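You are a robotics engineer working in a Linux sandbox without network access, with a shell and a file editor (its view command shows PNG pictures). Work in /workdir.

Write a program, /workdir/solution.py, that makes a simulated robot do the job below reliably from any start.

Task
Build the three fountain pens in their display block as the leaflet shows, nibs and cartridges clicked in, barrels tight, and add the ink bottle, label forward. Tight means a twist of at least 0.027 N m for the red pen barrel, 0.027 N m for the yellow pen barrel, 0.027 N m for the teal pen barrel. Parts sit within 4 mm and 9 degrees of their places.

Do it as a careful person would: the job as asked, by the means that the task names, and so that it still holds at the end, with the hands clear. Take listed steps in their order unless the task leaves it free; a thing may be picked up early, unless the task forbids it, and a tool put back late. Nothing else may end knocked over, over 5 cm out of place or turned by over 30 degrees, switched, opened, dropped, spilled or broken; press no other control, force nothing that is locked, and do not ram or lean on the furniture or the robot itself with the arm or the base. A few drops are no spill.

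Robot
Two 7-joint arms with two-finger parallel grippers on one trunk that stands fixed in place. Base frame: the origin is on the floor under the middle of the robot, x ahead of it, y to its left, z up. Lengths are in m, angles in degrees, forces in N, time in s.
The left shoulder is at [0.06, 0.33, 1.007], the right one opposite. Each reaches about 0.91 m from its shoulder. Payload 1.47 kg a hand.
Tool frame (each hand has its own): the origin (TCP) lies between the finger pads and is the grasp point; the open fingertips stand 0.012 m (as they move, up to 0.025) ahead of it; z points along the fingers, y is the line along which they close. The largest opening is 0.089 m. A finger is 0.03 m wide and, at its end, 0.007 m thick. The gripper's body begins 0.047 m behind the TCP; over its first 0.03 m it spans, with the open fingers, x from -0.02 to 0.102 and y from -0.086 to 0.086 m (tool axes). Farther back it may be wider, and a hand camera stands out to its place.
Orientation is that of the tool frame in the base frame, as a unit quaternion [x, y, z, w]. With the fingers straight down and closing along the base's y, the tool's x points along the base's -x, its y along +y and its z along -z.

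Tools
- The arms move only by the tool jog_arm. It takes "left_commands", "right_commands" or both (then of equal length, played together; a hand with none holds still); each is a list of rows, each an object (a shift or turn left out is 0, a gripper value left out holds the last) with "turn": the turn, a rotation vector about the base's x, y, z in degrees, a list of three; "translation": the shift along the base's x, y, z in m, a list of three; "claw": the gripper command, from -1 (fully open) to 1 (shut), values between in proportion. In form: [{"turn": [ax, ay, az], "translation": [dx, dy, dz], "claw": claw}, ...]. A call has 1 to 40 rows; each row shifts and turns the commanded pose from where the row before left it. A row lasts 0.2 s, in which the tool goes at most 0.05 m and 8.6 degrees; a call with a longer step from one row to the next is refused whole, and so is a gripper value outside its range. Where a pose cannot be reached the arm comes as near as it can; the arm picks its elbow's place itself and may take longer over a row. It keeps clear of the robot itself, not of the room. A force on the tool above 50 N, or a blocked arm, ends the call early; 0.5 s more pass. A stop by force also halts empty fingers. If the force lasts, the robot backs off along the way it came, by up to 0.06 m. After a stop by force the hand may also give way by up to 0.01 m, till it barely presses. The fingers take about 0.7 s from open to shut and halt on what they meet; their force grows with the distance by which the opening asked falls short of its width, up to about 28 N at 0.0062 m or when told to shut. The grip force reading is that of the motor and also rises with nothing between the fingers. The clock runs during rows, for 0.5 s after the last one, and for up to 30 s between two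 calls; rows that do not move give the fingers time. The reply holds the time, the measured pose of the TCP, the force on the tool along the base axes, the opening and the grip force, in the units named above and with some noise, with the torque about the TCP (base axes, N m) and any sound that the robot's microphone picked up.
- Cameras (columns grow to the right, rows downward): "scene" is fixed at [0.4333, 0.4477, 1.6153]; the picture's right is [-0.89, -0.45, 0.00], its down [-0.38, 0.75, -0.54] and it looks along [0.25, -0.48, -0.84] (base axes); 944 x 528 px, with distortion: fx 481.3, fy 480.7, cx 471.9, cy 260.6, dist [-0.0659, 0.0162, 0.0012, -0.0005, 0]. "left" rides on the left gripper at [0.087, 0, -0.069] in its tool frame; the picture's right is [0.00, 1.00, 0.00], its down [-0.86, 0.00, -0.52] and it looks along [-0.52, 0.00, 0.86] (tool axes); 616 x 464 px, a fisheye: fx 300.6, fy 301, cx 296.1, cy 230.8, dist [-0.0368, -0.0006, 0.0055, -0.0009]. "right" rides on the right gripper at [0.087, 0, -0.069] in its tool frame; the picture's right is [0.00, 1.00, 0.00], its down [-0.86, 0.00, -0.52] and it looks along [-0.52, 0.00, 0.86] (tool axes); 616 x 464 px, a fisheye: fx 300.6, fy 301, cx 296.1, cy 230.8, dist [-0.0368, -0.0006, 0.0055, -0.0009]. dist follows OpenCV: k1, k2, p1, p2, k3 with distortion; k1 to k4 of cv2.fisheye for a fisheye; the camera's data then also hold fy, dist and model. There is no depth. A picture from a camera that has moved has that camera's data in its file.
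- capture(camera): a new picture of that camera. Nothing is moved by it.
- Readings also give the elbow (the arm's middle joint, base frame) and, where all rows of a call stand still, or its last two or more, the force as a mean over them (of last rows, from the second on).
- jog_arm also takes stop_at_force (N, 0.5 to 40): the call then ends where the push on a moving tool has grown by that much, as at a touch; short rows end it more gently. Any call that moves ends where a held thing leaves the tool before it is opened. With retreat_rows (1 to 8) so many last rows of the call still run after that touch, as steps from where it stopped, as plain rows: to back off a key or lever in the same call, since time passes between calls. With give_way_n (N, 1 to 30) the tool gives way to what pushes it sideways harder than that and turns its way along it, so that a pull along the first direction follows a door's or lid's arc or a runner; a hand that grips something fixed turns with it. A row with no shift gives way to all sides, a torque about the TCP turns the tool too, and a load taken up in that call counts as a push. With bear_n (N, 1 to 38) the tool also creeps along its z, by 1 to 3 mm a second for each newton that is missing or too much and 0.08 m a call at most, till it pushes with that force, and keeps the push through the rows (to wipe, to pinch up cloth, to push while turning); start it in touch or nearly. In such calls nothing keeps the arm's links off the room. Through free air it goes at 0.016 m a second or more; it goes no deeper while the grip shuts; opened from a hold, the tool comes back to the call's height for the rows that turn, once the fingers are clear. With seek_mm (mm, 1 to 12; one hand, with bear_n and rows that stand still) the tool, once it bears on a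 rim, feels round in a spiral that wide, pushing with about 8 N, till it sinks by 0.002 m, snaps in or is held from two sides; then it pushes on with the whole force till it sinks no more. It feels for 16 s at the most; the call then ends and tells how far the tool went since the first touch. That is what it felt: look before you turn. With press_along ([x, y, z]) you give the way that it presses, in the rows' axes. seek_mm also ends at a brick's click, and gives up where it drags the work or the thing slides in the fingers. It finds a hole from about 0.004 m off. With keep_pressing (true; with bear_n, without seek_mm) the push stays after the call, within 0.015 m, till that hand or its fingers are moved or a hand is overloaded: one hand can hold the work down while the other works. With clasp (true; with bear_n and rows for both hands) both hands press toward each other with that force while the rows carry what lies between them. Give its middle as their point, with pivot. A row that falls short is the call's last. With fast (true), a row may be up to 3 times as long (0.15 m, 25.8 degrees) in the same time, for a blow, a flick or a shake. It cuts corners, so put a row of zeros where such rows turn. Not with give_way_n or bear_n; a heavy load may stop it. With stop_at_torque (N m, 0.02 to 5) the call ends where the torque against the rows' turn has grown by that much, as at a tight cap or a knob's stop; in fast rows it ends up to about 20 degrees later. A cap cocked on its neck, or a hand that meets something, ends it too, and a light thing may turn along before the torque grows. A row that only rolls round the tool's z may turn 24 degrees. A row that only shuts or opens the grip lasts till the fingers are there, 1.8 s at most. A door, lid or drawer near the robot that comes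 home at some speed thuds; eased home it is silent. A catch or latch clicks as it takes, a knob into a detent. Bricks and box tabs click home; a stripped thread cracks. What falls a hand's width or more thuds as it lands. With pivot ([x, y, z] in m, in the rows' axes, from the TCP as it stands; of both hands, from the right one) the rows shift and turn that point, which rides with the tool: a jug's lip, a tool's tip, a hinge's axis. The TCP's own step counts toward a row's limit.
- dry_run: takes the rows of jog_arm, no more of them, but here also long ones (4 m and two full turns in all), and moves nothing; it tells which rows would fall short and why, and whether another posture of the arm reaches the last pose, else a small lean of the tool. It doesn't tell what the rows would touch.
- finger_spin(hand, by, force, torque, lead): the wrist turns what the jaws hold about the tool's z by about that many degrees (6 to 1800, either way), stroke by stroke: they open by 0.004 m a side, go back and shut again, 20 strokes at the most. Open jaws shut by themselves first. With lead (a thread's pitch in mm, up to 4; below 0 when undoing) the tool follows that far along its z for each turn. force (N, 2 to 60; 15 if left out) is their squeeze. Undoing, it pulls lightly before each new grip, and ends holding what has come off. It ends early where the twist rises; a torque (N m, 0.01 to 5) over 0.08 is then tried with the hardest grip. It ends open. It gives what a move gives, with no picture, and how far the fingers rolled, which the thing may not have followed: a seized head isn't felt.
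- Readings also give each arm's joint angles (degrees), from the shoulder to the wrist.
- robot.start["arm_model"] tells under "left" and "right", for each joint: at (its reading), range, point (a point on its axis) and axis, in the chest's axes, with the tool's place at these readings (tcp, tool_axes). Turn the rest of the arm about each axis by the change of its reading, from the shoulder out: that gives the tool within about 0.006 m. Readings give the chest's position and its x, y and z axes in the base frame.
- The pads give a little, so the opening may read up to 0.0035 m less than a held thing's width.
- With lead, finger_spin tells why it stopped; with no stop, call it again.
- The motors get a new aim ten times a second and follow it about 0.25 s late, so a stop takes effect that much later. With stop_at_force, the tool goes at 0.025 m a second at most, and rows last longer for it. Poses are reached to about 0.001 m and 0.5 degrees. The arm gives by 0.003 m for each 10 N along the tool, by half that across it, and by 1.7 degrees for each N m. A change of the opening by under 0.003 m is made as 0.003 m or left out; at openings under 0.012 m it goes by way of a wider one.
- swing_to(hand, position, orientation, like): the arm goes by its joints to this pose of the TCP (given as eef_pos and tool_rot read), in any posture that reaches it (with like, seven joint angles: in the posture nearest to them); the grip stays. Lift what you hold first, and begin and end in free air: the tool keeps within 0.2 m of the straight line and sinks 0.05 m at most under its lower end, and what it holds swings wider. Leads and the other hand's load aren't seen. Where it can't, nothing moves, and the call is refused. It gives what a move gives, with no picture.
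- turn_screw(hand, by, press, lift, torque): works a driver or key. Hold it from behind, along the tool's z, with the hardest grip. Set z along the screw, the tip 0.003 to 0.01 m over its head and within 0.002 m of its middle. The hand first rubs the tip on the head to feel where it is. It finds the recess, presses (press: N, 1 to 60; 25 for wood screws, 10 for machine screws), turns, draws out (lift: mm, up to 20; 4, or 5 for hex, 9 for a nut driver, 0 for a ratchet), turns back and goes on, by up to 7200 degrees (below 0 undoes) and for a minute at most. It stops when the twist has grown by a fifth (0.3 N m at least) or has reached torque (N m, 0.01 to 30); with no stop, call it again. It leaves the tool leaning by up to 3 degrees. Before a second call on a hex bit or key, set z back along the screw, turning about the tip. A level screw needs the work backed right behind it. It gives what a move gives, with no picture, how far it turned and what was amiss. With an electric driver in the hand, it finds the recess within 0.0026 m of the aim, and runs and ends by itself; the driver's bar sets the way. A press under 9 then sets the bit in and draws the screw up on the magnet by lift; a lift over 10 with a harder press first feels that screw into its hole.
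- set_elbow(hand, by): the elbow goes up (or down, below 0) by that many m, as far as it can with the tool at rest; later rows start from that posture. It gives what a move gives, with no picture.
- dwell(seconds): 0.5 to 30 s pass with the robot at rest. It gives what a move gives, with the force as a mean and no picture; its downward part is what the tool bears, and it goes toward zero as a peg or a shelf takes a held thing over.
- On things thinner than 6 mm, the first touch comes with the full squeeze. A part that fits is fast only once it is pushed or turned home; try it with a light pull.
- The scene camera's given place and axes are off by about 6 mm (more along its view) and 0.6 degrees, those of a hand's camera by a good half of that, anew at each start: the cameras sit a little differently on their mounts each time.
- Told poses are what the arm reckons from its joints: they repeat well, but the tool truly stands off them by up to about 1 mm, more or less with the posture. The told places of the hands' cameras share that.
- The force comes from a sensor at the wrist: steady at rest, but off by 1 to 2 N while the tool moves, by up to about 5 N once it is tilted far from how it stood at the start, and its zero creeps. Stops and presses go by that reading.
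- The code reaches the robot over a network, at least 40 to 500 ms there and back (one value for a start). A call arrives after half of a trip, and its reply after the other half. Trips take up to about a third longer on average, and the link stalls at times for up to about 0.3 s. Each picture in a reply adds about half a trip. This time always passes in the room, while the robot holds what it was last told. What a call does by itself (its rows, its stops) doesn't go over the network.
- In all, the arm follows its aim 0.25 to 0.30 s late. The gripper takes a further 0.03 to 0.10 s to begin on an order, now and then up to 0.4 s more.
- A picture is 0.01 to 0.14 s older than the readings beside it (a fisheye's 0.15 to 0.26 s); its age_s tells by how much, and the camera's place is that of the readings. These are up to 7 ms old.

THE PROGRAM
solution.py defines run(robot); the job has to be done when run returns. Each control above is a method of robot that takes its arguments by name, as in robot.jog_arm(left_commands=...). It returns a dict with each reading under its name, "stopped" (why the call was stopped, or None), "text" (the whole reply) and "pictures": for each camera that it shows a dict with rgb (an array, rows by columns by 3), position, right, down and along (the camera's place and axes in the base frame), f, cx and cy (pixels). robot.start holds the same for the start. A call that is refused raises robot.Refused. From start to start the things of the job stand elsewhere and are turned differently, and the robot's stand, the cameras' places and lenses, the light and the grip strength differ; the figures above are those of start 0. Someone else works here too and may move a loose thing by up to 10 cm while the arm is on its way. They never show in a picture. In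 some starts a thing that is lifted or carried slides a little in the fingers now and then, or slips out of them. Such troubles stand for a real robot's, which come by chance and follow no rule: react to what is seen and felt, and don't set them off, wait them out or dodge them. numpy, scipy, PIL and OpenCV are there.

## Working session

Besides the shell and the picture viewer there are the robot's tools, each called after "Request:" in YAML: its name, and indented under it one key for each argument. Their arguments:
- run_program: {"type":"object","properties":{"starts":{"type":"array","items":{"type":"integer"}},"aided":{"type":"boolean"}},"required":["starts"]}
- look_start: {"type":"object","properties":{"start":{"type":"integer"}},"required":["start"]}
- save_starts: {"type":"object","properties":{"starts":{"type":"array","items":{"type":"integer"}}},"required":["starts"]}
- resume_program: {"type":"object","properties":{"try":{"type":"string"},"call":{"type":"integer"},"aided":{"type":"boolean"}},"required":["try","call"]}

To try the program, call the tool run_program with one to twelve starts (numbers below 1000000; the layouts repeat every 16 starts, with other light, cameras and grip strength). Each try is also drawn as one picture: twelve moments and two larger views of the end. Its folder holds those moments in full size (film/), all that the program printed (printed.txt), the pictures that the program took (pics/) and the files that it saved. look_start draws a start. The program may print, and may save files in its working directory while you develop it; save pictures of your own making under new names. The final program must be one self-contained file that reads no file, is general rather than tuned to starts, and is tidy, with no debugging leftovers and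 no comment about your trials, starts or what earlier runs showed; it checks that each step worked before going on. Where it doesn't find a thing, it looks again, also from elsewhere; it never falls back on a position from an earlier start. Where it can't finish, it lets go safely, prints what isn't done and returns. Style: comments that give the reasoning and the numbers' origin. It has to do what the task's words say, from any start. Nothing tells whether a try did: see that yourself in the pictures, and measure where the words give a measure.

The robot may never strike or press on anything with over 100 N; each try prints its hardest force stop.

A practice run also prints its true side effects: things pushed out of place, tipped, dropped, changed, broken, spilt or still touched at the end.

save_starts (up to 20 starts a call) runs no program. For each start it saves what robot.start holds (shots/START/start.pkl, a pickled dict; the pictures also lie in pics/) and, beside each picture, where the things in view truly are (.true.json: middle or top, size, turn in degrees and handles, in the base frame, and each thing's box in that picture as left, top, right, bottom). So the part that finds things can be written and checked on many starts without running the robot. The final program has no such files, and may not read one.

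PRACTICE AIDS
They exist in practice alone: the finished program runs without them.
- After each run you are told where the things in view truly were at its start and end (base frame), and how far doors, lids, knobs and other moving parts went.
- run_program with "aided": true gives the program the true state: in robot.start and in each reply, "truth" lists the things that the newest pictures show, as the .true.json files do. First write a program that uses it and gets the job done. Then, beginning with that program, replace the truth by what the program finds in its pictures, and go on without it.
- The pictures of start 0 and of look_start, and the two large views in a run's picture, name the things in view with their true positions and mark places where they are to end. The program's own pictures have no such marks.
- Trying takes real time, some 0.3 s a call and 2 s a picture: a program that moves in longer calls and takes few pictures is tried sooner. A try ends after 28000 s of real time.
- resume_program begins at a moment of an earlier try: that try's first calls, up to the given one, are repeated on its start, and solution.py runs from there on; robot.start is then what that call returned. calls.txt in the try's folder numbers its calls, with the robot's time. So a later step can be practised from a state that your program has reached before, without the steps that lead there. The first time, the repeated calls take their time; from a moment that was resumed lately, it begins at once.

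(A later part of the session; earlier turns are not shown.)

```bash
cd /workdir && cat src/c_motion.py
```

```text
# ---------------------------------------------------------------- moving

OPENING = 0.0888
# Points in the tool's axes. The hand always leans, so that it passes over the neighbouring
# parts, and pinches with the lower corner of its pads; all moves are moves of that corner.
CORNER = np.array([-0.015, 0, 0.0243])
CAMERA = np.array([0.087, 0, -0.069])
WRIST = np.array([-0.076, 0, -0.247])
# Joint angles with elbow up and wrist straight, far from every joint's limit.
EASY_POSTURE = [5, -9, 0, 125, 0, 44, 0]
PAUSE = [{}]  # a row of zeros: the arm lags its aim by a row and would cut corners without it


def stance(azimuth, lean):
    """The tool's orientation with the fingers pointing this far from straight down toward
    this azimuth, and closing level."""
    lean = np.radians(lean)
    x = np.cos(lean) * heading(azimuth) + np.sin(lean) * UP
    z = np.sin(lean) * heading(azimuth) - np.cos(lean) * UP
    return Rotation.from_matrix(np.array([x, np.cross(z, x), z]).T)


def retreat(gap):
    """How far the fingertips have drawn back at this opening; 0.013 m when they are wide open."""
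    return 0.013 * (gap / OPENING) ** 2


@cache
def hand_points(gap, shut):
    """Points about 0.008 m apart that fill the hand as it closes from gap to shut, in the tool's axes
    and from the corner."""
    # Cross sections as (z, x from, x to, half the width), taken from one hand's pictures of the other.
    body = [(-0.28, -0.125, -0.02, 0.05), (-0.16, -0.055, 0.045, 0.05), (-0.08, -0.05, 0.035, 0.053),
            (-0.075, -0.025, 0.035, 0.053), (-0.046, -0.022, 0.03, 0.053)]
    camera = [(-0.13, 0.03, 0.06, 0.01), (-0.09, 0.05, 0.112, 0.02), (-0.05, 0.068, 0.102, 0.02)]
    fingers = [(z - retreat(gap), -0.015, 0.015, gap / 2 + thick) for z, thick in (
        (-0.07, 0.042), (-0.034, 0.038), (-0.014, 0.018), (0.012, 0.013), (CORNER[2], 0.007))]
    points = []
    for sections in map(np.array, (body, camera, fingers)):
        for z in np.union1d(sections[:, 0], np.arange(*sections[[0, -1], 0], 0.008)):
            back, front, half = (np.interp(z, sections[:, 0], column) for column in sections.T[1:])
            points += product(np.linspace(back, front, 2 + int((front - back) / 0.008)),
                              np.linspace(-half, half, 2 + int(half / 0.004)), [z])
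    return np.array([(x, y, z) for x, y, z in points if abs(y) >= shut / 2 or z < -0.03]) - CORNER


def claw(gap):
    """A row that opens or shuts the fingers to this gap."""
    return [{"claw": 1 - 2 * gap / OPENING}]


class Arm:
    """One arm, the aim that it was last given, and the correction of its camera's mount."""

    def __init__(self, robot, hand):
        self.robot, self.hand = robot, hand
        self.side = 1 if hand == "left" else -1
        self.shoulder = np.array([0.06, 0.33 * self.side, 1.007])
        self.home = np.array([0.555, 0.3 * self.side, 0.995])
        self.mount = np.zeros(6)
        self.hold = 0.0  # how far the foot of what it holds hangs below the corner
        self.snapped = False  # whether that has been heard to click in, in whatever call
        self.read(robot.start)
        self.aim_here()

    def read(self, reply):
        self.rotation = Rotation.from_quat(reply[f"{self.hand}_tool_rot"])
        self.point = reply[f"{self.hand}_eef_pos"] + self.rotation.apply(CORNER)
        self.force = np.array(reply[f"{self.hand}_contact_force"])
        torque = reply[f"{self.hand}_ft_torque"] - np.cross(self.rotation.apply(CORNER), self.force)
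        self.twist = torque[2]  # about the upright through the corner
        self.gap, self.squeeze = reply[f"{self.hand}_finger_gap"], reply[f"{self.hand}_grasp_force"]
        self.joints = np.array(reply[f"{self.hand}_joint angles"])
        self.snapped |= "snap" in reply["text"]

    def aim_here(self):
        self.aim, self.aim_rotation, self.owed = self.point, self.rotation, np.zeros(3)

    @property
    def foot(self):
        return self.point[2] - self.hold

    def bearing(self, point):
        return np.degrees(np.arctan2(point[1] - self.shoulder[1], point[0] - self.shoulder[0]))

    def reaches(self, point, azimuth, lean):
        """Up to 0.63 m from shoulder to wrist the elbow is still bent and the arm follows well."""
        wrist = point + stance(azimuth, lean).apply(WRIST - CORNER)
        return np.linalg.norm(wrist - self.shoulder) < 0.63

    def rows(self, point, rotation=None, step=0.04, turn_step=8):
        """Rows that take the corner straight from the last aim to this one."""
        start, first = self.aim, self.aim_rotation
        self.aim, self.aim_rotation = point, first if rotation is None else rotation
        turn = (self.aim_rotation * first.inv()).as_rotvec(degrees=True)
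        count = 1 + int(max(np.linalg.norm(point - start) / step, np.linalg.norm(turn) / turn_step) - 1e-6)
        shares = np.linspace(0, 1, count + 1)[:, None]
        turned = Rotation.from_rotvec(shares * turn, degrees=True) * first
        rows = []
        for shift in np.diff(start + shares * (point - start) - turned.apply(CORNER), axis=0):
            # The robot rounds each shift to 0.1 mm; the remainder goes into the next row.
            rounded = (shift + self.owed).round(4)
            self.owed = self.owed + shift - rounded
            rows.append({"translation": rounded.tolist(), "turn": (turn / count).tolist()})
        return rows

    def could_follow(self, *poses):
        """Whether the arm could go through these poses from the posture that it has."""
        twin = copy(self)
        rows = [row for pose in poses for row in twin.rows(*pose, step=0.05, turn_step=20)]
        return "fall short" not in self.robot.dry_run(**{f"{self.hand}_commands": rows})["text"]

    def fits(self, relief, point, azimuth, lean, gap, shut=0):
        """Whether the hand gets from its home to this pose and, but for its very tips, meets nothing.
        The other hand waits at home, from 0.21 m beyond the middle on."""
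        if not self.reaches(point, azimuth, lean):
            return False
        hand = point + stance(azimuth, lean).apply(hand_points(round(gap, 3), shut))
        return (relief.above(hand).min() > -0.003 and (hand[:, 1] * self.side).min() > -0.16
                and self.could_follow((at(point, self.home[2]), stance(azimuth, lean)), (point, None)))

    def play(self, rows, **stops):
        """Play rows, in calls of at most 40, until one of the calls is stopped."""
        for first in range(0, len(rows), 40):
            reply = self.robot.jog_arm(**{f"{self.hand}_commands": rows[first:first + 40]}, **stops)
            self.read(reply)
            if reply["stopped"]:
                if not stops:  # unforeseen, and the robot has dropped the rest of the way
                    self.aim_here()
                break
        return reply

    def move(self, rows, exact=True):
        """Play rows through free air. Unless the pose is only one to look from, it must be reached."""
        stopped = self.play(rows)["stopped"]
        if not stopped and np.linalg.norm(self.point - self.aim) > 0.002:
            stopped = self.play(2 * PAUSE)["stopped"]  # it may only be late
        if stopped or np.linalg.norm(self.point - self.aim) > 0.003:
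            self.aim_here()
            if stopped or exact:
                raise Unfinished(stopped or f"the {self.hand} hand fell short")
        # Rows are relative, so the aim is eased toward the readings lest the two drift apart;
        # eased only, as a single pose is off by some 0.5 mm.
        self.aim = self.aim + 0.3 * (self.point - self.aim)
        astray = (self.rotation * self.aim_rotation.inv()).as_rotvec()
        self.aim_rotation = Rotation.from_rotvec(0.3 * astray) * self.aim_rotation

    def over(self, point, rotation, clear=0.0, exact=True):
        """Go up, across and down to a pose, crossing with the held part's foot at clear or higher."""
        z = max(self.aim[2], point[2], clear + self.hold)
        rows = self.rows(at(self.aim, z), step=0.03) + PAUSE if z > self.aim[2] + 0.003 else []
        rows += self.rows(at(point, z), rotation)
        self.move(rows + (PAUSE + self.rows(point, step=0.03) if z > point[2] + 0.001 else []), exact)

    def feel(self, foot, force=2.5):
        """Go down till the foot is at this height; tells whether it touched something first."""
        rows = self.rows(at(self.aim, foot + self.hold), step=0.004)
        touched = bool(self.play(rows, stop_at_force=force)["stopped"])
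        if touched:
            self.aim = at(self.aim, self.point[2] - 0.0005)
        return touched

    def release(self, gap):
        self.play(claw(gap))
        self.hold, self.snapped = 0.0, False

    def stand_off(self, target, azimuth, lean, height, clear):
        """Go where the camera has the target 11 degrees above its axis, clear of the fingers.
        The axis is tilted 31 degrees from the fingers, hence the 20."""
        eye = stance(azimuth, lean).apply(CAMERA - CORNER)
        ahead = (height + eye[2] - target[2]) * np.tan(np.radians(lean - 20))
        point = at(target - eye - ahead * heading(azimuth), height)
        self.over(point, stance(azimuth, lean), clear, exact=False)

    def look(self):
        # The picture is up to 0.26 s older than the camera's place that comes with it.
        self.read(self.robot.dwell(seconds=0.5))
        picture = self.robot.capture(camera=self.hand)["pictures"][self.hand]
        return View(picture, self.gap, self.mount)

    def swing_home(self):
        rotation = stance(0, 20)
        with suppress(self.robot.Refused):  # then the arm goes on in the posture that it has
            self.read(self.robot.swing_to(hand=self.hand, like=EASY_POSTURE,
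                                          position=(self.home - rotation.apply(CORNER)).tolist(),
                                          orientation=rotation.as_quat().tolist()))
            self.aim_here()

    def go_home(self):
        """Draw back to the arm's own side. The joints drift into twisted postures from move to
        move and would end at their limits, so here they are brought back."""
        if np.linalg.norm(self.point - self.home) > 0.01:
            with suppress(Unfinished):
                # Far out the arm cannot rise much, so the rest of the height is gained on the way.
                rise = self.rows(at(self.aim, max(self.aim[2], CLEAR + self.hold)), step=0.03)
                self.move(rise + PAUSE + self.rows(self.home, stance(0, 20)))
        if abs(self.joints - EASY_POSTURE).max() > 25:
            self.swing_home()

    @contextmanager
    def carrying(self):
        """Where the carrying fails with the thing still in hand, set it down where it was taken."""
        point, rotation = self.aim, self.aim_rotation
        try:
            yield
        except Unfinished:
            if self.hold and self.gap > 0.004:
                self.aim_here()
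                self.go_home()
                self.over(point + 0.03 * UP, rotation)
                self.feel(point[2] - self.hold)
            raise


def come_down(arm, point, rotation, height):
    """From this height, come down with open fingers around an upright thing."""
    arm.over(at(point, height), rotation)
    if arm.feel(point[2], force=4):
        raise Unfinished("the fingers met something on the way down")


def take(arm, foot, rotation, pinch, length, width):
    """Pinch an upright thing so far above its foot."""
    come_down(arm, foot + pinch * UP, rotation, foot[2] + length + 0.006)
    arm.play(claw(0))
    if abs(arm.gap - width) > 0.003:
        raise Unfinished("it was not between the fingers")
    arm.hold = arm.point[2] - foot[2]


def peck(arm, aim, rim, inside, goal, play, tries=80):
    """Lower the held part at aim toward the height goal; tells whether its foot got below inside.
    After a touch it is lifted over the rim and tried beside, since dragged along it would take
    the loose work with it. play is how far from the hole's middle the part still goes in."""
    offsets = np.mgrid[-4:4.1:0.2, -4:4.1:0.2, 0:1].reshape(3, -1).T / 1000
    misses = []
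    for _ in range(tries):
        asked, touched = arm.aim, arm.feel(goal)
        if arm.gap < 0.004:
            raise Unfinished("it slipped from the fingers")
        if not touched or arm.foot < inside or arm.snapped:
            return True
        if 0.001 < arm.foot - rim < 0.006:  # it met the rim early, so it has slid down in the fingers
            arm.hold += arm.foot - rim - 0.0005
        # Each miss makes the hole less likely where the hand was and, less so, where it was sent.
        # Sight is mostly good to 1 mm, but a part that has tipped in the fingers adds up to 3 mm.
        misses += [(arm.point, 0.75), (at(asked, arm.point[2]), 0.25)]
        odds = (1 + (offsets ** 2).sum(1) / 0.002 ** 2) ** -2
        for point, weight in misses:
            if point[2] - arm.hold >= inside:
                odds *= 1 - weight * np.exp(-((offsets - at(point - aim, 0)) ** 2).sum(1) / (2 * play ** 2))
        lifted = max(arm.foot, rim) + 0.005 + arm.hold
        arm.move(arm.rows(at(arm.aim, lifted), step=0.01) + PAUSE
                 + arm.rows(at(aim + offsets[odds.argmax()], lifted)))
    return False


def click(arm):
    """Push the held part down, some 5 N more each time; tells whether it snapped in. Pushed straight it
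    takes 9 to 15 N. If it holds out, it is let go to right itself, and may snap in even then."""
    forward = unit(at(arm.rotation.apply(UP), 0))
    for most in (16, 21, 26, 26):
        start = arm.point
        for _ in range(9):
            if arm.snapped or arm.force[2] > most:
                break
            if start[2] - arm.point[2] > 0.014:  # a cartridge slides 0.01 m before its click
                raise Unfinished("there is nothing under it")
            # A leaning hand gives way forward under the load; that is taken back to push straight.
            astray = 0.7 * at(arm.point - start, 0) + 0.001 * forward
            if arm.play(arm.rows(arm.aim - astray - 0.006 * UP, step=0.003))["stopped"]:
                break
        arm.play(arm.rows(at(start, arm.point[2] + 0.0003), step=0.006))
        if arm.snapped:
            break
        arm.play(claw(0.02) + claw(0))
        if arm.gap < 0.004:
            raise Unfinished("it slipped from the fingers")
    return arm.snapped


def sink_cap(arm, socket, azimuths, lean):
    """Turn the held cap, its foot in the socket, from one azimuth to the next and try it at each; tells
    whether it went down. It is turned lifted, so that it cannot take the block along."""
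    offset, feet = arm.aim_rotation.inv().apply(at(arm.aim - socket, 0)), {}

    def sinks(azimuth, force):
        lifted, rotation = arm.aim[2] + 0.003, stance(azimuth, lean)
        arm.move(arm.rows(at(arm.aim, lifted)) + PAUSE
                 + arm.rows(at(socket + rotation.apply(offset), lifted), rotation), exact=False)
        touched = arm.feel(Block.floor + 0.005, force)
        if arm.gap < 0.004:
            raise Unfinished("it slipped from the fingers")
        feet[azimuth] = arm.foot
        return not touched or arm.foot < Block.floor + 0.008

    # Into a corner of the socket the clip goes only if the cap gives way by 1 mm. Held, it may
    # merely dip there, and then needs a firmer push or to be let go.
    return any(sinks(azimuth, 2.5) for azimuth in azimuths) or sinks(min(feet, key=feet.get), 6)


def ease_cap_in(arm):
    """Go on down with a cap that has brushed the socket's rim till its clip is 0.0025 m into the notch.
    Let go before that, it may turn as it falls and land on the clip."""
    caught = Block.floor + 0.011
    if arm.foot > caught and arm.feel(Block.floor + 0.005, force=6) and arm.foot > caught:
        x, y, z = arm.aim_rotation.apply(UP)
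        azimuth, lean = np.degrees([np.arctan2(y, x), np.arccos(-z)])
        sink_cap(arm, arm.aim, azimuth + np.array([4, -4, 8, -8, 12, -12]), lean)


def screw_down(arm, axis, azimuth, half, lean):
    """Turn a barrel clockwise about its axis, by strokes of the whole hand from half to the one
    side of this azimuth to half to the other; tells whether it got tight."""
    # The thread is three turns of 1.6 mm; 70 degrees more take up the play and wind up the pads.
    needed = int(np.ceil((3 * 360 + 70) / (2 * half)))
    asked, tight = BARREL.width - 0.0032, False
    for stroke in range(1, needed + 9):
        point = axis - min(0.005, 0.0016 * (stroke - 1) * 2 * half / 360) * UP
        arm.move(arm.rows(point, stance(azimuth + half, lean)))
        arm.play(claw(asked) + arm.rows(point - 0.0004 * UP, stance(azimuth - half, lean)) + 3 * PAUSE)
        if arm.gap < 0.0145:
            raise Unfinished("there is no barrel between the fingers")
        # Squeezing with 11 to 16 N, the pads slip at 0.07 to 0.13 N m: well above tight, and too
        # little to turn the block. Grippers differ, so the gap is led by the force (4.5 N a mm).
        asked += 0.7 * (arm.squeeze - np.clip(12 + stroke - needed, 11, 16)) / 4500
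        # The sensor's zero creeps and is off while the hand moves, so the twist is what goes at
        # rest when the fingers open. That is good to 0.02 N m, hence 0.05 for the 0.027 asked.
        wound = arm.twist
        arm.play(claw(0.028) + 3 * PAUSE)
        tight = stroke >= needed and wound - arm.twist > 0.05
        if tight:
            break
    # The pen has gone along till its clip is wedged in the notch, and slipping pads roll it askew.
    # Pinched from the other side it stands upright, and it turns back freely.
    arm.move(arm.rows(arm.aim, stance(azimuth + half - 4, lean)))
    arm.play(claw(asked) + 3 * PAUSE + arm.rows(arm.aim, stance(azimuth + half, lean)) + PAUSE)
    arm.release(0.028)
    return tight
```

```bash
cd /workdir && cp final.py final_v11.py && rm -rf src_v11 && cp -r src src_v11 && cmp solution.py final_v11.py; ls dev
```

```text
aided1.py
bot.py
bt.py
bt2.py
bt3.py
bt4.py
cam.py
data.py
e1.py
e2.py
e3.py
e4.py
e5.py
ed.py
endst.py
exp1.py
exp2.py
exp3.py
exp4.py
exp5.py
exp6.py
feet.py
gather.py
gather2.py
head.py
ik.py
instrument.py
kin.py
last.pkl
lastlook.py
lib.py
mont.py
notes.sh
pecks.py
sights.pkl
snap.py
stats.py
sv.py
t1.py
t10.py
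t11.py
t12.py
t13.py
t14.py
t15.py
t16.py
t17.py
t18.py
t2.py
t20.py
t21.py
t22.py
t23.py
t24.py
t25.py
t26.py
t3.py
t30.py
t31.py
t32.py
t33.py
t34.py
t35.py
t35b.py
t35c.py
t36.py
t37.py
t38.py
t39.py
t4.py
t40.py
t41.py
t42.py
t43.py
t44.py
t45.py
t46.py
t47.py
t48.py
t5.py
t6.py
t7.py
t8.py
t9.py
trk.py
tw.py
vt.py
x1.py
x10.py
x11.py
x12.py
x13.py
x14.py
x15.py
x16.py
x17.py
x18.py
x19.py
x2.py
x20.py
x21.py
x22.py
x3.py
x4.py
x5.py
x6.py
x7.py
x8.py
x9.py
```

Request:
run_program:
  starts: [157,158,159,160,161,162,163,164,165,166,167,168]

```text
start 157: the program ran to its end; ended at 972 s after 490 calls; force stops 0; side effects: none; picture: runs/079_start157/film.png
truly, at the start (base frame, m): pen display block middle [0.711, -0.015, 0.756], turned -85.0 degrees; red pen cap middle [0.709, 0.289, 0.775], turned -61.0 degrees; yellow pen cap middle [0.738, 0.237, 0.775], turned -61.0 degrees; teal pen cap middle [0.68, 0.341, 0.775], turned -61.0 degrees; square ink bottle middle [0.586, -0.099, 0.77], turned -78.0 degrees; red nib unit middle [0.684, 0.206, 0.785], turned -61.0 degrees; red ink cartridge middle [0.701, -0.328, 0.769], turned -80.0 degrees; red pen barrel middle [0.75, -0.259, 0.785], turned -80.0 degrees; yellow nib unit middle [0.626, 0.311, 0.785], turned -61.0 degrees; yellow ink cartridge middle [0.69, -0.269, 0.769], turned -80.0 degrees; yellow pen barrel middle [0.76, -0.318, 0.785], turned -80.0 degrees; teal nib unit middle [0.655, 0.259, 0.785], turned -61.0 degrees; teal ink cartridge middle [0.68, -0.21, 0.769], turned -80.0 degrees; teal pen barrel middle [0.739, -0.2, 0.785], turned -80.0 degrees; pack of birthday cards middle [0.566, -0.87, 0.95], turned -90.0 degrees; pen parts rack middle [0.684, 0.275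, 0.765], turned -61.0 degrees
truly, at the end (base frame, m): pen display block middle [0.711, -0.015, 0.756], turned -85.0 degrees; red pen cap middle [0.701, 0.075, 0.781], turned -86.0 degrees; yellow pen cap middle [0.706, 0.015, 0.781], turned -84.0 degrees; teal pen cap middle [0.711, -0.045, 0.781], turned -85.0 degrees; square ink bottle middle [0.718, -0.1, 0.78], turned -85.0 degrees; red nib unit middle [0.702, 0.075, 0.808], turned -86.0 degrees; red pen barrel middle [0.702, 0.075, 0.858], turned -53.0 degrees; yellow nib unit middle [0.707, 0.015, 0.808], turned -85.0 degrees; yellow pen barrel middle [0.707, 0.015, 0.858], turned -51.0 degrees; teal nib unit middle [0.713, -0.045, 0.808], turned -87.0 degrees; teal ink cartridge middle [0.713, -0.045, 0.836], turned -70.0 degrees; teal pen barrel middle [0.713, -0.045, 0.858], turned -69.0 degrees; pen parts rack middle [0.684, 0.275, 0.765], turned -61.0 degrees; pen parts rack middle [0.72, -0.264, 0.75], turned -80.0 degrees
Done.

start 158: the program ran to its end; ended at 991 s after 509 calls; force stops 0; side effects: none; picture: runs/079_start158/film.png
truly, at the start (base frame, m): pen display block middle [0.773, 0.016, 0.756], turned -113.0 degrees; red pen cap middle [0.628, 0.145, 0.775], turned -100.0 degrees; yellow pen cap middle [0.617, 0.086, 0.775], turned -100.0 degrees; teal pen cap middle [0.638, 0.204, 0.775], turned -100.0 degrees; square ink bottle middle [0.548, -0.064, 0.77], turned -80.0 degrees; red nib unit middle [0.557, 0.097, 0.785], turned -100.0 degrees; red ink cartridge middle [0.689, -0.288, 0.769], turned -109.0 degrees; red pen barrel middle [0.765, -0.25, 0.785], turned -109.0 degrees; yellow nib unit middle [0.578, 0.215, 0.785], turned -100.0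 degrees; yellow ink cartridge middle [0.708, -0.231, 0.769], turned -109.0 degrees; yellow pen barrel middle [0.746, -0.307, 0.785], turned -109.0 degrees; teal nib unit middle [0.567, 0.156, 0.785], turned -100.0 degrees; teal ink cartridge middle [0.727, -0.174, 0.769], turned -109.0 degrees; teal pen barrel middle [0.784, -0.193, 0.785], turned -109.0 degrees; pen parts rack middle [0.6, 0.15, 0.765], turned -100.0 degrees
truly, at the end (base frame, m): pen display block middle [0.773, 0.016, 0.756], turned -113.0 degrees; red pen cap middle [0.806, 0.1, 0.781], turned -113.0 degrees; yellow pen cap middle [0.783, 0.044, 0.781], turned -115.0 degrees; teal pen cap middle [0.759, -0.011, 0.781], turned -116.0 degrees; square ink bottle middle [0.739, -0.062, 0.78], turned -113.0 degrees; red nib unit middle [0.807, 0.099, 0.808], turned -111.0 degrees; red pen barrel middle [0.807, 0.099, 0.858], turned -83.0 degrees; yellow nib unit middle [0.785, 0.044, 0.808], turned -116.0 degrees; yellow pen barrel middle [0.785, 0.044, 0.858], turned -87.0 degrees; teal nib unit middle [0.76, -0.011, 0.808], turned -114.0 degrees; teal ink cartridge middle [0.76, -0.011, 0.836], turned -99.0 degrees; teal pen barrel middle [0.76, -0.011, 0.858], turned -97.0 degrees; pen parts rack middle [0.6, 0.15, 0.765], turned -100.0 degrees; pen parts rack middle [0.736, -0.241, 0.75], turned -108.0 degrees
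Done.

start 159: the program ran to its end; ended at 1332 s after 715 calls; force stops 0; side effects: none; picture: runs/079_start159/film.png
truly, at the start (base frame, m): pen display block middle [0.762, -0.009, 0.756], turned -65.0 degrees; red pen cap middle [0.622, 0.197, 0.775], turned -94.0 degrees; yellow pen cap middle [0.618, 0.137, 0.775], turned -94.0 degrees; teal pen cap middle [0.627, 0.256, 0.775], turned -94.0 degrees; square ink bottle middle [0.586, -0.255, 0.77], turned -70.0 degrees; red nib unit middle [0.556, 0.142, 0.785], turned -94.0 degrees; red ink cartridge middle [0.668, -0.308, 0.769], turned -110.0 degrees; red pen barrel middle [0.745, -0.273, 0.785], turned -110.0 degrees; yellow nib unit middle [0.566, 0.261, 0.785], turned -94.0 degrees; yellow ink cartridge middle [0.689, -0.252, 0.769], turned -110.0 degrees; yellow pen barrel middle [0.724, -0.329, 0.785], turned -110.0 degrees; teal nib unit middle [0.561, 0.201, 0.785], turned -94.0 degrees; teal ink cartridge middle [0.71, -0.195, 0.769], turned -110.0 degrees; teal pen barrel middle [0.766, -0.216, 0.785], turned -110.0 degrees; pen parts rack middle [0.717, -0.262, 0.75], turned -110.0 degrees; pen parts rack middle [0.594, 0.199, 0.765], turned -94.0 degrees
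truly, at the end (base frame, m): pen display block middle [0.762, -0.009, 0.756], turned -65.0 degrees; red pen cap middle [0.722, 0.072, 0.781], turned -65.0 degrees; yellow pen cap middle [0.748, 0.018, 0.781], turned -64.0 degrees; teal pen cap middle [0.773, -0.037, 0.781], turned -65.0 degrees; square ink bottle middle [0.798, -0.085, 0.78], turned -65.0 degrees; red nib unit middle [0.723, 0.072, 0.808], turned -65.0 degrees; red pen barrel middle [0.723, 0.072, 0.858], turned -84.0 degrees; yellow nib unit middle [0.749, 0.019, 0.808], turned -66.0 degrees; yellow pen barrel middle [0.749, 0.018, 0.858], turned -84.0 degrees; teal nib unit middle [0.775, -0.036, 0.808], turned -65.0 degrees; teal ink cartridge middle [0.775, -0.036, 0.836], turned -100.0 degrees; teal pen barrel middle [0.775, -0.036, 0.858], turned -98.0 degrees; pen parts rack middle [0.595, 0.2, 0.765], turned -95.0 degrees; pen parts rack middle [0.716, -0.261, 0.75], turned -111.0 degrees
red cap: it does not go all the way down
Done.

start 160: the program ran to its end; ended at 1022 s after 507 calls; force stops 0; side effects: none; picture: runs/079_start160/film.png
truly, at the start (base frame, m): pen display block middle [0.775, 0.008, 0.756], turned -94.0 degrees; red pen cap middle [0.712, 0.273, 0.775], turned -105.0 degrees; yellow pen cap middle [0.697, 0.215, 0.775], turned -105.0 degrees; teal pen cap middle [0.727, 0.331, 0.775], turned -105.0 degrees; square ink bottle middle [0.578, -0.17, 0.77], turned -58.0 degrees; red nib unit middle [0.637, 0.231, 0.785], turned -105.0 degrees; red ink cartridge middle [0.705, -0.338, 0.769], turned -84.0 degrees; red pen barrel middle [0.758, -0.272, 0.785], turned -84.0 degrees; yellow nib unit middle [0.668, 0.347, 0.785],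 turned -105.0 degrees; yellow ink cartridge middle [0.699, -0.278, 0.769], turned -84.0 degrees; yellow pen barrel middle [0.765, -0.331, 0.785], turned -84.0 degrees; teal nib unit middle [0.652, 0.289, 0.785], turned -105.0 degrees; teal ink cartridge middle [0.692, -0.219, 0.769], turned -84.0 degrees; teal pen barrel middle [0.752, -0.212, 0.785], turned -84.0 degrees; pen parts rack middle [0.729, -0.275, 0.75], turned -84.0 degrees; pen parts rack middle [0.684, 0.281, 0.765], turned -105.0 degrees
truly, at the end (base frame, m): pen display block middle [0.775, 0.008, 0.756], turned -94.0 degrees; red pen cap middle [0.778, 0.098, 0.781], turned -94.0 degrees; yellow pen cap middle [0.774, 0.038, 0.781], turned -93.0 degrees; teal pen cap middle [0.772, -0.022, 0.781], turned -96.0 degrees; square ink bottle middle [0.77, -0.078, 0.78], turned -94.0 degrees; red nib unit middle [0.779, 0.098, 0.808], turned -96.0 degrees; red pen barrel middle [0.779, 0.098, 0.858], turned -59.0 degrees; yellow nib unit middle [0.776, 0.038, 0.808], turned -91.0 degrees; yellow pen barrel middle [0.776, 0.038, 0.858], turned -54.0 degrees; teal nib unit middle [0.773, -0.022, 0.808], turned -95.0 degrees; teal ink cartridge middle [0.773, -0.022, 0.836], turned -72.0 degrees; teal pen barrel middle [0.773, -0.022, 0.858], turned -71.0 degrees; pen parts rack middle [0.684, 0.281, 0.765], turned -105.0 degrees; pen parts rack middle [0.729, -0.275, 0.75], turned -84.0 degrees
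Done.

start 161: the program ran to its end; ended at 1117 s after 518 calls; force stops 0; side effects: none; picture: runs/079_start161/film.png
truly, at the start (base frame, m): pen display block middle [0.791, -0.009, 0.756], turned -78.0 degrees; red pen cap middle [0.643, 0.234, 0.775], turned -103.0 degrees; yellow pen cap middle [0.63, 0.176, 0.775], turned -103.0 degrees; teal pen cap middle [0.657, 0.292, 0.775], turned -103.0 degrees; square ink bottle middle [0.607, -0.105, 0.77], turned -72.0 degrees; red nib unit middle [0.57, 0.19, 0.785], turned -103.0 degrees; red ink cartridge middle [0.671, -0.316, 0.769], turned -85.0 degrees; red pen barrel middle [0.725, -0.251, 0.785], turned -85.0 degrees; yellow nib unit middle [0.597, 0.306, 0.785], turned -103.0 degrees; yellow ink cartridge middle [0.666, -0.256, 0.769], turned -85.0 degrees; yellow pen barrel middle [0.731, -0.311, 0.785], turned -85.0 degrees; teal nib unit middle [0.583, 0.248, 0.785], turned -103.0 degrees; teal ink cartridge middle [0.661, -0.196, 0.769], turned -85.0 degrees; teal pen barrel middle [0.72, -0.191, 0.785], turned -85.0 degrees; pen parts rack middle [0.696, -0.254, 0.75], turned -85.0 degrees
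truly, at the end (base frame, m): pen display block middle [0.791, -0.009, 0.756], turned -78.0 degrees; red pen cap middle [0.772, 0.079, 0.781], turned -81.0 degrees; yellow pen cap middle [0.783, 0.021, 0.781], turned -77.0 degrees; teal pen cap middle [0.796, -0.038, 0.781], turned -79.0 degrees; square ink bottle middle [0.808, -0.091, 0.78], turned -78.0 degrees; red nib unit middle [0.773, 0.079, 0.808], turned -82.0 degrees; red pen barrel middle [0.773, 0.079, 0.858], turned -67.0 degrees; yellow nib unit middle [0.784, 0.021, 0.808], turned -78.0 degrees; yellow pen barrel middle [0.784, 0.021, 0.858], turned -61.0 degrees; teal nib unit middle [0.797, -0.038, 0.808], turned -76.0 degrees; teal ink cartridge middle [0.797, -0.038, 0.836], turned -78.0 degrees; teal pen barrel middle [0.797, -0.038, 0.858], turned -76.0 degrees; pen parts rack middle [0.615, 0.24, 0.765], turned -103.0 degrees; pen parts rack middle [0.695, -0.253, 0.75], turned -85.0 degrees
Done.

start 162: the program ran to its end; ended at 1062 s after 520 calls; force stops 0; side effects: none; picture: runs/079_start162/film.png
truly, at the start (base frame, m): pen display block middle [0.689, -0.001, 0.756], turned -69.0 degrees; red pen cap middle [0.737, 0.28, 0.775], turned -98.0 degrees; yellow pen cap middle [0.729, 0.22, 0.775], turned -98.0 degrees; teal pen cap middle [0.745, 0.339, 0.775], turned -98.0 degrees; square ink bottle middle [0.581, -0.23, 0.77], turned -47.0 degrees; red nib unit middle [0.668, 0.229, 0.785], turned -98.0 degrees; red ink cartridge middle [0.704, -0.331, 0.769], turned -114.0 degrees; red pen barrel middle [0.784, -0.301, 0.785], turned -114.0 degrees; yellow nib unit middle [0.684, 0.348, 0.785], turned -98.0 degrees; yellow ink cartridge middle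 [0.729, -0.276, 0.769], turned -114.0 degrees; yellow pen barrel middle [0.759, -0.356, 0.785], turned -114.0 degrees; teal nib unit middle [0.676, 0.288, 0.785], turned -98.0 degrees; teal ink cartridge middle [0.753, -0.222, 0.769], turned -114.0 degrees; teal pen barrel middle [0.808, -0.246, 0.785], turned -114.0 degrees; pack of birthday cards middle [0.566, -0.87, 0.95], turned -90.0 degrees; pack of birthday cards middle [0.7, -0.737, 0.95], turned 180.0 degrees
truly, at the end (base frame, m): pen display block middle [0.689, -0.001, 0.756], turned -69.0 degrees; red pen cap middle [0.654, 0.082, 0.781], turned -67.0 degrees; yellow pen cap middle [0.676, 0.026, 0.781], turned -66.0 degrees; teal pen cap middle [0.698, -0.03, 0.781], turned -68.0 degrees; square ink bottle middle [0.72, -0.08, 0.78], turned -69.0 degrees; red nib unit middle [0.656, 0.082, 0.808], turned -68.0 degrees; red pen barrel middle [0.656, 0.082, 0.858], turned -82.0 degrees; yellow nib unit middle [0.678, 0.027, 0.808], turned -65.0 degrees; yellow pen barrel middle [0.678, 0.027, 0.858], turned -79.0 degrees; teal nib unit middle [0.699, -0.029, 0.808], turned -67.0 degrees; teal ink cartridge middle [0.699, -0.029, 0.836], turned -96.0 degrees; teal pen barrel middle [0.699, -0.029, 0.858], turned -93.0 degrees; pen parts rack middle [0.708, 0.283, 0.765], turned -98.0 degrees; pen parts rack middle [0.756, -0.289, 0.75], turned -114.0 degrees
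Done.

start 163: the program ran to its end; ended at 971 s after 482 calls; force stops 0; side effects: none; picture: runs/079_start163/film.png
truly, at the start (base frame, m): pen display block middle [0.739, 0.003, 0.756], turned -63.0 degrees; red pen cap middle [0.726, 0.285, 0.775], turned -57.0 degrees; yellow pen cap middle [0.759, 0.235, 0.775], turned -57.0 degrees; teal pen cap middle [0.694, 0.335, 0.775], turned -57.0 degrees; square ink bottle middle [0.555, -0.118, 0.77], turned -89.0 degrees; red nib unit middle [0.707, 0.201, 0.785], turned -57.0 degrees; red ink cartridge middle [0.67, -0.33, 0.769], turned -120.0 degrees; red pen barrel middle [0.752, -0.308, 0.785], turned -120.0 degrees; yellow nib unit middle [0.642, 0.302, 0.785], turned -57.0 degrees; yellow ink cartridge middle [0.7, -0.278, 0.769], turned -120.0 degrees; yellow pen barrel middle [0.722, -0.36, 0.785], turned -120.0 degrees; teal nib unit middle [0.674, 0.252, 0.785], turned -57.0 degrees; teal ink cartridge middle [0.729, -0.226, 0.769], turned -120.0 degrees; teal pen barrel middle [0.781, -0.256, 0.785], turned -120.0 degrees
truly, at the end (base frame, m): pen display block middle [0.739, 0.003, 0.756], turned -63.0 degrees; red pen cap middle [0.697, 0.082, 0.781], turned -58.0 degrees; yellow pen cap middle [0.724, 0.029, 0.781], turned -63.0 degrees; teal pen cap middle [0.751, -0.025, 0.781], turned -62.0 degrees; square ink bottle middle [0.778, -0.074, 0.78], turned -63.0 degrees; red nib unit middle [0.698, 0.083, 0.808], turned -58.0 degrees; red pen barrel middle [0.698, 0.083, 0.858], turned -83.0 degrees; yellow nib unit middle [0.725, 0.029, 0.808], turned -61.0 degrees; yellow pen barrel middle [0.725, 0.029, 0.858], turned -86.0 degrees; teal nib unit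 middle [0.752, -0.024, 0.808], turned -62.0 degrees; teal ink cartridge middle [0.752, -0.024, 0.836], turned -103.0 degrees; teal pen barrel middle [0.752, -0.024, 0.858], turned -98.0 degrees; pen parts rack middle [0.702, 0.27, 0.765], turned -57.0 degrees; pen parts rack middle [0.726, -0.293, 0.75], turned -120.0 degrees
Done.

start 164: the program ran to its end; ended at 995 s after 479 calls; force stops 0; side effects: none; picture: runs/079_start164/film.png
truly, at the start (base frame, m): pen display block middle [0.696, 0.024, 0.756], turned -96.0 degrees; red pen cap middle [0.705, 0.262, 0.775], turned -93.0 degrees; yellow pen cap middle [0.702, 0.202, 0.775], turned -93.0 degrees; teal pen cap middle [0.707, 0.322, 0.775], turned -93.0 degrees; square ink bottle middle [0.574, -0.187, 0.77], turned -55.0 degrees; red nib unit middle [0.64, 0.205, 0.785], turned -93.0 degrees; red ink cartridge middle [0.729, -0.305, 0.769], turned -99.0 degrees; red pen barrel middle [0.798, -0.255, 0.785], turned -99.0 degrees; yellow nib unit middle [0.646, 0.325, 0.785], turned -93.0 degrees; yellow ink cartridge middle [0.739, -0.245, 0.769], turned -99.0 degrees; yellow pen barrel middle [0.788, -0.314, 0.785], turned -99.0 degrees; teal nib unit middle [0.643, 0.265, 0.785], turned -93.0 degrees; teal ink cartridge middle [0.748, -0.186, 0.769], turned -99.0 degrees; teal pen barrel middle [0.807, -0.196, 0.785], turned -99.0 degrees
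truly, at the end (base frame, m): pen display block middle [0.696, 0.024, 0.756], turned -96.0 degrees; red pen cap middle [0.703, 0.114, 0.781], turned -95.0 degrees; yellow pen cap middle [0.697, 0.054, 0.781], turned -94.0 degrees; teal pen cap middle [0.691, -0.006, 0.781], turned -99.0 degrees; square ink bottle middle [0.687, -0.061, 0.78], turned -96.0 degrees; red nib unit middle [0.705, 0.114, 0.808], turned -96.0 degrees; red pen barrel middle [0.705, 0.114, 0.858], turned -71.0 degrees; yellow nib unit middle [0.698, 0.054, 0.808], turned -95.0 degrees; yellow pen barrel middle [0.698, 0.054, 0.858], turned -70.0 degrees; teal nib unit middle [0.692, -0.006, 0.808], turned -97.0 degrees; teal ink cartridge middle [0.692, -0.006, 0.836], turned -83.0 degrees; teal pen barrel middle [0.692, -0.006, 0.858], turned -82.0 degrees; pen parts rack middle [0.676, 0.263, 0.765], turned -93.0 degrees; pen parts rack middle [0.768, -0.251, 0.75], turned -99.0 degrees
Done.

start 165: the program ran to its end; ended at 1114 s after 588 calls; force stops 0; side effects: none; picture: runs/079_start165/film.png
truly, at the start (base frame, m): pen display block middle [0.792, 0.004, 0.756], turned -102.0 degrees; red pen cap middle [0.634, 0.202, 0.775], turned -71.0 degrees; yellow pen cap middle [0.653, 0.145, 0.775], turned -71.0 degrees; teal pen cap middle [0.615, 0.259, 0.775], turned -71.0 degrees; square ink bottle middle [0.575, -0.245, 0.77], turned -49.0 degrees; red nib unit middle [0.595, 0.125, 0.785], turned -71.0 degrees; red ink cartridge middle [0.682, -0.353, 0.769], turned -107.0 degrees; red pen barrel middle [0.756, -0.312, 0.785], turned -107.0 degrees; yellow nib unit middle [0.556, 0.239, 0.785], turned -71.0 degrees; yellow ink cartridge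 middle [0.699, -0.295, 0.769], turned -107.0 degrees; yellow pen barrel middle [0.739, -0.37, 0.785], turned -107.0 degrees; teal nib unit middle [0.576, 0.182, 0.785], turned -71.0 degrees; teal ink cartridge middle [0.716, -0.238, 0.769], turned -107.0 degrees; teal pen barrel middle [0.773, -0.255, 0.785], turned -107.0 degrees; pen parts rack middle [0.607, 0.193, 0.765], turned -71.0 degrees
truly, at the end (base frame, m): pen display block middle [0.792, 0.004, 0.756], turned -102.0 degrees; red pen cap middle [0.809, 0.092, 0.781], turned -104.0 degrees; yellow pen cap middle [0.797, 0.034, 0.781], turned -104.0 degrees; teal pen cap middle [0.785, -0.025, 0.781], turned -104.0 degrees; square ink bottle middle [0.774, -0.08, 0.78], turned -102.0 degrees; red nib unit middle [0.811, 0.092, 0.808], turned -104.0 degrees; red pen barrel middle [0.811, 0.092, 0.858], turned -80.0 degrees; yellow nib unit middle [0.798, 0.033, 0.808], turned -101.0 degrees; yellow pen barrel middle [0.798, 0.033, 0.858], turned -78.0 degrees; teal nib unit middle [0.786, -0.026, 0.808], turned -105.0 degrees; teal ink cartridge middle [0.786, -0.026, 0.836], turned -94.0 degrees; teal pen barrel middle [0.786, -0.026, 0.858], turned -90.0 degrees; pen parts rack middle [0.607, 0.193, 0.765], turned -71.0 degrees; pen parts rack middle [0.727, -0.305, 0.75], turned -106.0 degrees
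Done.

start 166: the program ran to its end; ended at 1027 s after 515 calls; force stops 0; side effects: none; picture: runs/079_start166/film.png
truly, at the start (base frame, m): pen display block middle [0.767, -0.022, 0.756], turned -113.0 degrees; red pen cap middle [0.685, 0.245, 0.775], turned -91.0 degrees; yellow pen cap middle [0.684, 0.185, 0.775], turned -91.0 degrees; teal pen cap middle [0.686, 0.305, 0.775], turned -91.0 degrees; square ink bottle middle [0.57, -0.24, 0.77], turned -80.0 degrees; red nib unit middle [0.622, 0.186, 0.785], turned -91.0 degrees; red ink cartridge middle [0.735, -0.347, 0.769], turned -68.0 degrees; red pen barrel middle [0.768, -0.268, 0.785], turned -68.0 degrees; yellow nib unit middle [0.624, 0.306, 0.785], turned -91.0 degrees; yellow ink cartridge middle [0.712, -0.291, 0.769], turned -68.0 degrees; yellow pen barrel middle [0.79, -0.324, 0.785], turned -68.0 degrees; teal nib unit middle [0.623, 0.246, 0.785], turned -91.0 degrees; teal ink cartridge middle [0.69, -0.235, 0.769], turned -68.0 degrees; teal pen barrel middle [0.745, -0.213, 0.785], turned -68.0 degrees; pen parts rack middle [0.656, 0.246, 0.765], turned -91.0 degrees; pen parts rack middle [0.74, -0.28, 0.75], turned -68.0 degrees
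truly, at the end (base frame, m): pen display block middle [0.767, -0.022, 0.756], turned -113.0 degrees; red pen cap middle [0.8, 0.062, 0.781], turned -112.0 degrees; yellow pen cap middle [0.777, 0.006, 0.781], turned -112.0 degrees; teal pen cap middle [0.753, -0.049, 0.781], turned -115.0 degrees; square ink bottle middle [0.734, -0.101, 0.78], turned -113.0 degrees; red nib unit middle [0.802, 0.061, 0.808], turned -112.0 degrees; red pen barrel middle [0.802, 0.061, 0.858], turned -44.0 degrees; yellow nib unit middle [0.779, 0.006, 0.808], turned -112.0 degrees; yellow pen barrel middle [0.779, 0.006, 0.858], turned -45.0 degrees; teal nib unit middle [0.754, -0.049, 0.808], turned -116.0 degrees; teal ink cartridge middle [0.754, -0.049, 0.836], turned -59.0 degrees; teal pen barrel middle [0.754, -0.049, 0.858], turned -60.0 degrees; pen parts rack middle [0.656, 0.246, 0.765], turned -91.0 degrees; pen parts rack middle [0.74, -0.28, 0.75], turned -68.0 degrees
Done.

start 167: the program ran to its end; ended at 1220 s after 540 calls; force stops 0; side effects: none; picture: runs/079_start167/film.png
truly, at the start (base frame, m): pen display block middle [0.777, -0.014, 0.756], turned -102.0 degrees; red pen cap middle [0.641, 0.163, 0.775], turned -90.0 degrees; yellow pen cap middle [0.641, 0.103, 0.775], turned -90.0 degrees; teal pen cap middle [0.641, 0.223, 0.775], turned -90.0 degrees; square ink bottle middle [0.6, -0.116, 0.77], turned -96.0 degrees; red nib unit middle [0.58, 0.103, 0.785], turned -90.0 degrees; red ink cartridge middle [0.716, -0.372, 0.769], turned -76.0 degrees; red pen barrel middle [0.76, -0.3, 0.785], turned -76.0 degrees; yellow nib unit middle [0.58, 0.223, 0.785], turned -90.0 degrees; yellow ink cartridge middle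 [0.702, -0.314, 0.769], turned -76.0 degrees; yellow pen barrel middle [0.775, -0.358, 0.785], turned -76.0 degrees; teal nib unit middle [0.58, 0.163, 0.785], turned -90.0 degrees; teal ink cartridge middle [0.687, -0.256, 0.769], turned -76.0 degrees; teal pen barrel middle [0.745, -0.241, 0.785], turned -76.0 degrees; pen parts rack middle [0.613, 0.163, 0.765], turned -90.0 degrees; pen parts rack middle [0.731, -0.307, 0.75], turned -76.0 degrees
truly, at the end (base frame, m): pen display block middle [0.777, -0.014, 0.756], turned -102.0 degrees; red pen cap middle [0.795, 0.074, 0.781], turned -103.0 degrees; yellow pen cap middle [0.782, 0.015, 0.781], turned -103.0 degrees; teal pen cap middle [0.769, -0.043, 0.781], turned -105.0 degrees; square ink bottle middle [0.76, -0.097, 0.78], turned -103.0 degrees; red nib unit middle [0.796, 0.074, 0.808], turned -99.0 degrees; red pen barrel middle [0.796, 0.074, 0.858], turned -51.0 degrees; yellow nib unit middle [0.783, 0.015, 0.808], turned -104.0 degrees; yellow pen barrel middle [0.783, 0.015, 0.858], turned -51.0 degrees; teal nib unit middle [0.77, -0.044, 0.808], turned -105.0 degrees; teal ink cartridge middle [0.77, -0.044, 0.836], turned -62.0 degrees; teal pen barrel middle [0.77, -0.044, 0.858], turned -63.0 degrees; pen parts rack middle [0.612, 0.161, 0.765], turned -90.0 degrees; pen parts rack middle [0.731, -0.307, 0.75], turned -76.0 degrees
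Done.

start 168: the program ran to its end; ended at 969 s after 490 calls; force stops 0; side effects: none; picture: runs/079_start168/film.png
truly, at the start (base frame, m): pen display block middle [0.696, -0.015, 0.756], turned -66.0 degrees; red pen cap middle [0.691, 0.27, 0.775], turned -63.0 degrees; yellow pen cap middle [0.718, 0.216, 0.775], turned -63.0 degrees; teal pen cap middle [0.664, 0.323, 0.775], turned -63.0 degrees; square ink bottle middle [0.56, -0.081, 0.77], turned -45.0 degrees; red nib unit middle [0.663, 0.188, 0.785], turned -63.0 degrees; red ink cartridge middle [0.701, -0.354, 0.769], turned -113.0 degrees; red pen barrel middle [0.78, -0.322, 0.785], turned -113.0 degrees; yellow nib unit middle [0.609, 0.295, 0.785], turned -63.0 degrees; yellow ink cartridge middle [0.724, -0.298, 0.769], turned -113.0 degrees; yellow pen barrel middle [0.756, -0.377, 0.785], turned -113.0 degrees; teal nib unit middle [0.636, 0.242, 0.785], turned -63.0 degrees; teal ink cartridge middle [0.748, -0.243, 0.769], turned -113.0 degrees; teal pen barrel middle [0.803, -0.267, 0.785], turned -113.0 degrees; pen parts rack middle [0.665, 0.257, 0.765], turned -63.0 degrees
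truly, at the end (base frame, m): pen display block middle [0.696, -0.015, 0.756], turned -66.0 degrees; red pen cap middle [0.657, 0.066, 0.781], turned -67.0 degrees; yellow pen cap middle [0.681, 0.012, 0.781], turned -64.0 degrees; teal pen cap middle [0.706, -0.043, 0.781], turned -66.0 degrees; square ink bottle middle [0.731, -0.092, 0.78], turned -65.0 degrees; red nib unit middle [0.659, 0.067, 0.808], turned -66.0 degrees; red pen barrel middle [0.659, 0.067, 0.858], turned -81.0 degrees; yellow nib unit middle [0.683, 0.012, 0.808], turned -62.0 degrees; yellow pen barrel middle [0.683, 0.012, 0.858], turned -78.0 degrees; teal nib unit middle [0.707, -0.043, 0.808], turned -64.0 degrees; teal ink cartridge middle [0.707, -0.043, 0.836], turned -117.0 degrees; teal pen barrel middle [0.707, -0.043, 0.858], turned -96.0 degrees; pen parts rack middle [0.665, 0.256, 0.765], turned -63.0 degrees; pen parts rack middle [0.752, -0.31, 0.75], turned -113.0 degrees
Done.
```

View /workdir/runs/079_start159/film.png

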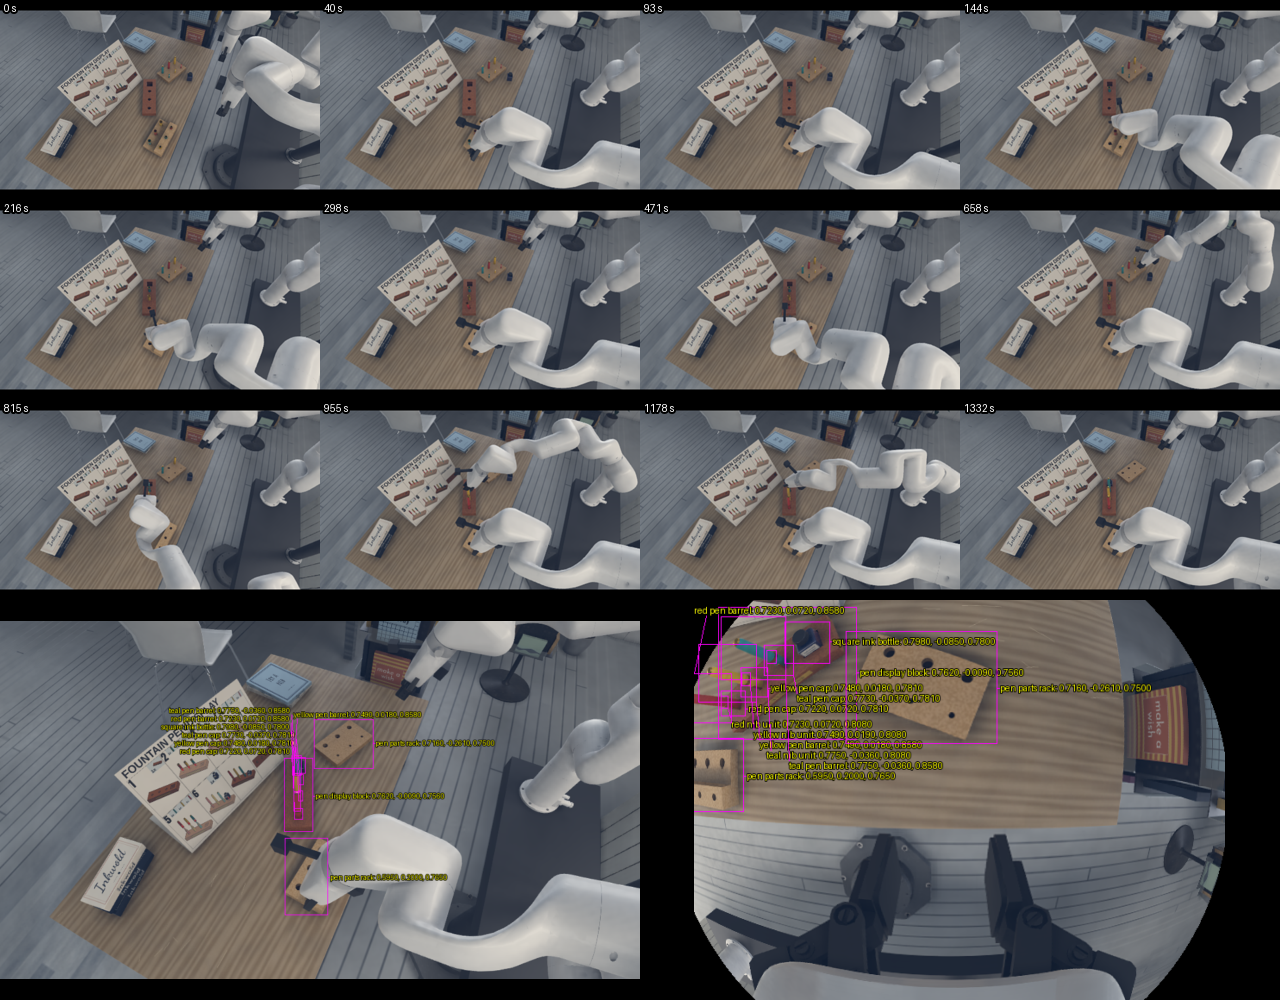

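```bash
cd /workdir && cat dev/endst.py | head -30; ls runs/079_start159/pics | wc -l; ls runs/079_start159/pics | tr '\n' ' ' | cut -c1-1200
```

```text
import pickle,sys,numpy as np
for f in sys.argv[1:]:
    L=pickle.load(open(f+'/log.pkl','rb'));t=L[-1]['truth'];b=t['pen display block'];a=np.radians(b['yaw']);u=np.array([np.cos(a),np.sin(a)]);v=np.array([-u[1],u[0]])
    s=''
    for c,k in (('red',-.09),('yellow',-.03),('teal',.03)):
        for p in ('pen cap','pen barrel'):
            x=t[c+' '+p];d=np.array(x['centre'][:2])-b['centre'][:2]
            s+=' %s(%+.0f,%+.0f t%s y%+.0f)'%(c[0]+p[4],(d@u-k)*1000,d@v*1000,x.get('tilt',0),x['yaw']-b['yaw'] if 'cap' in p else 0)
    print(f[5:],s)
164
000_left.json 000_left.png 000_right.json 000_right.png 000_scene.json 000_scene.png 006_left.json 006_left.png 009_left.json 009_left.png 013_left.json 013_left.png 016_left.json 016_left.png 021_left.json 021_left.png 025_left.json 025_left.png 028_left.json 028_left.png 035_right.json 035_right.png 038_right.json 038_right.png 042_right.json 042_right.png 045_right.json 045_right.png 049_right.json 049_right.png 052_right.json 052_right.png 056_right.json 056_right.png 062_left.json 062_left.png 071_left.json 071_left.png 084_right.json 084_right.png 089_right.json 089_right.png 094_right.json 094_right.png 099_right.json 099_right.png 105_left.json 105_left.png 114_left.json 114_left.png 124_left.json 124_left.png 129_left.json 129_left.png 134_left.json 134_left.png 138_left.json 138_left.png 144_left.json 144_left.png 152_left.json 152_left.png 178_left.json 178_left.png 184_left.json 184_left.png 188_left.json 188_left.png 193_left.json 193_left.png 198_left.json 198_left.png 202_right.json 202_right.png 205_right.json 205_right.png 208_right.json 208_right.png 211_left.json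 211_left.png 216_left.json 216_left.png 220_left.json 220_left.png 224_left.json 224_left.png 229_lef
```

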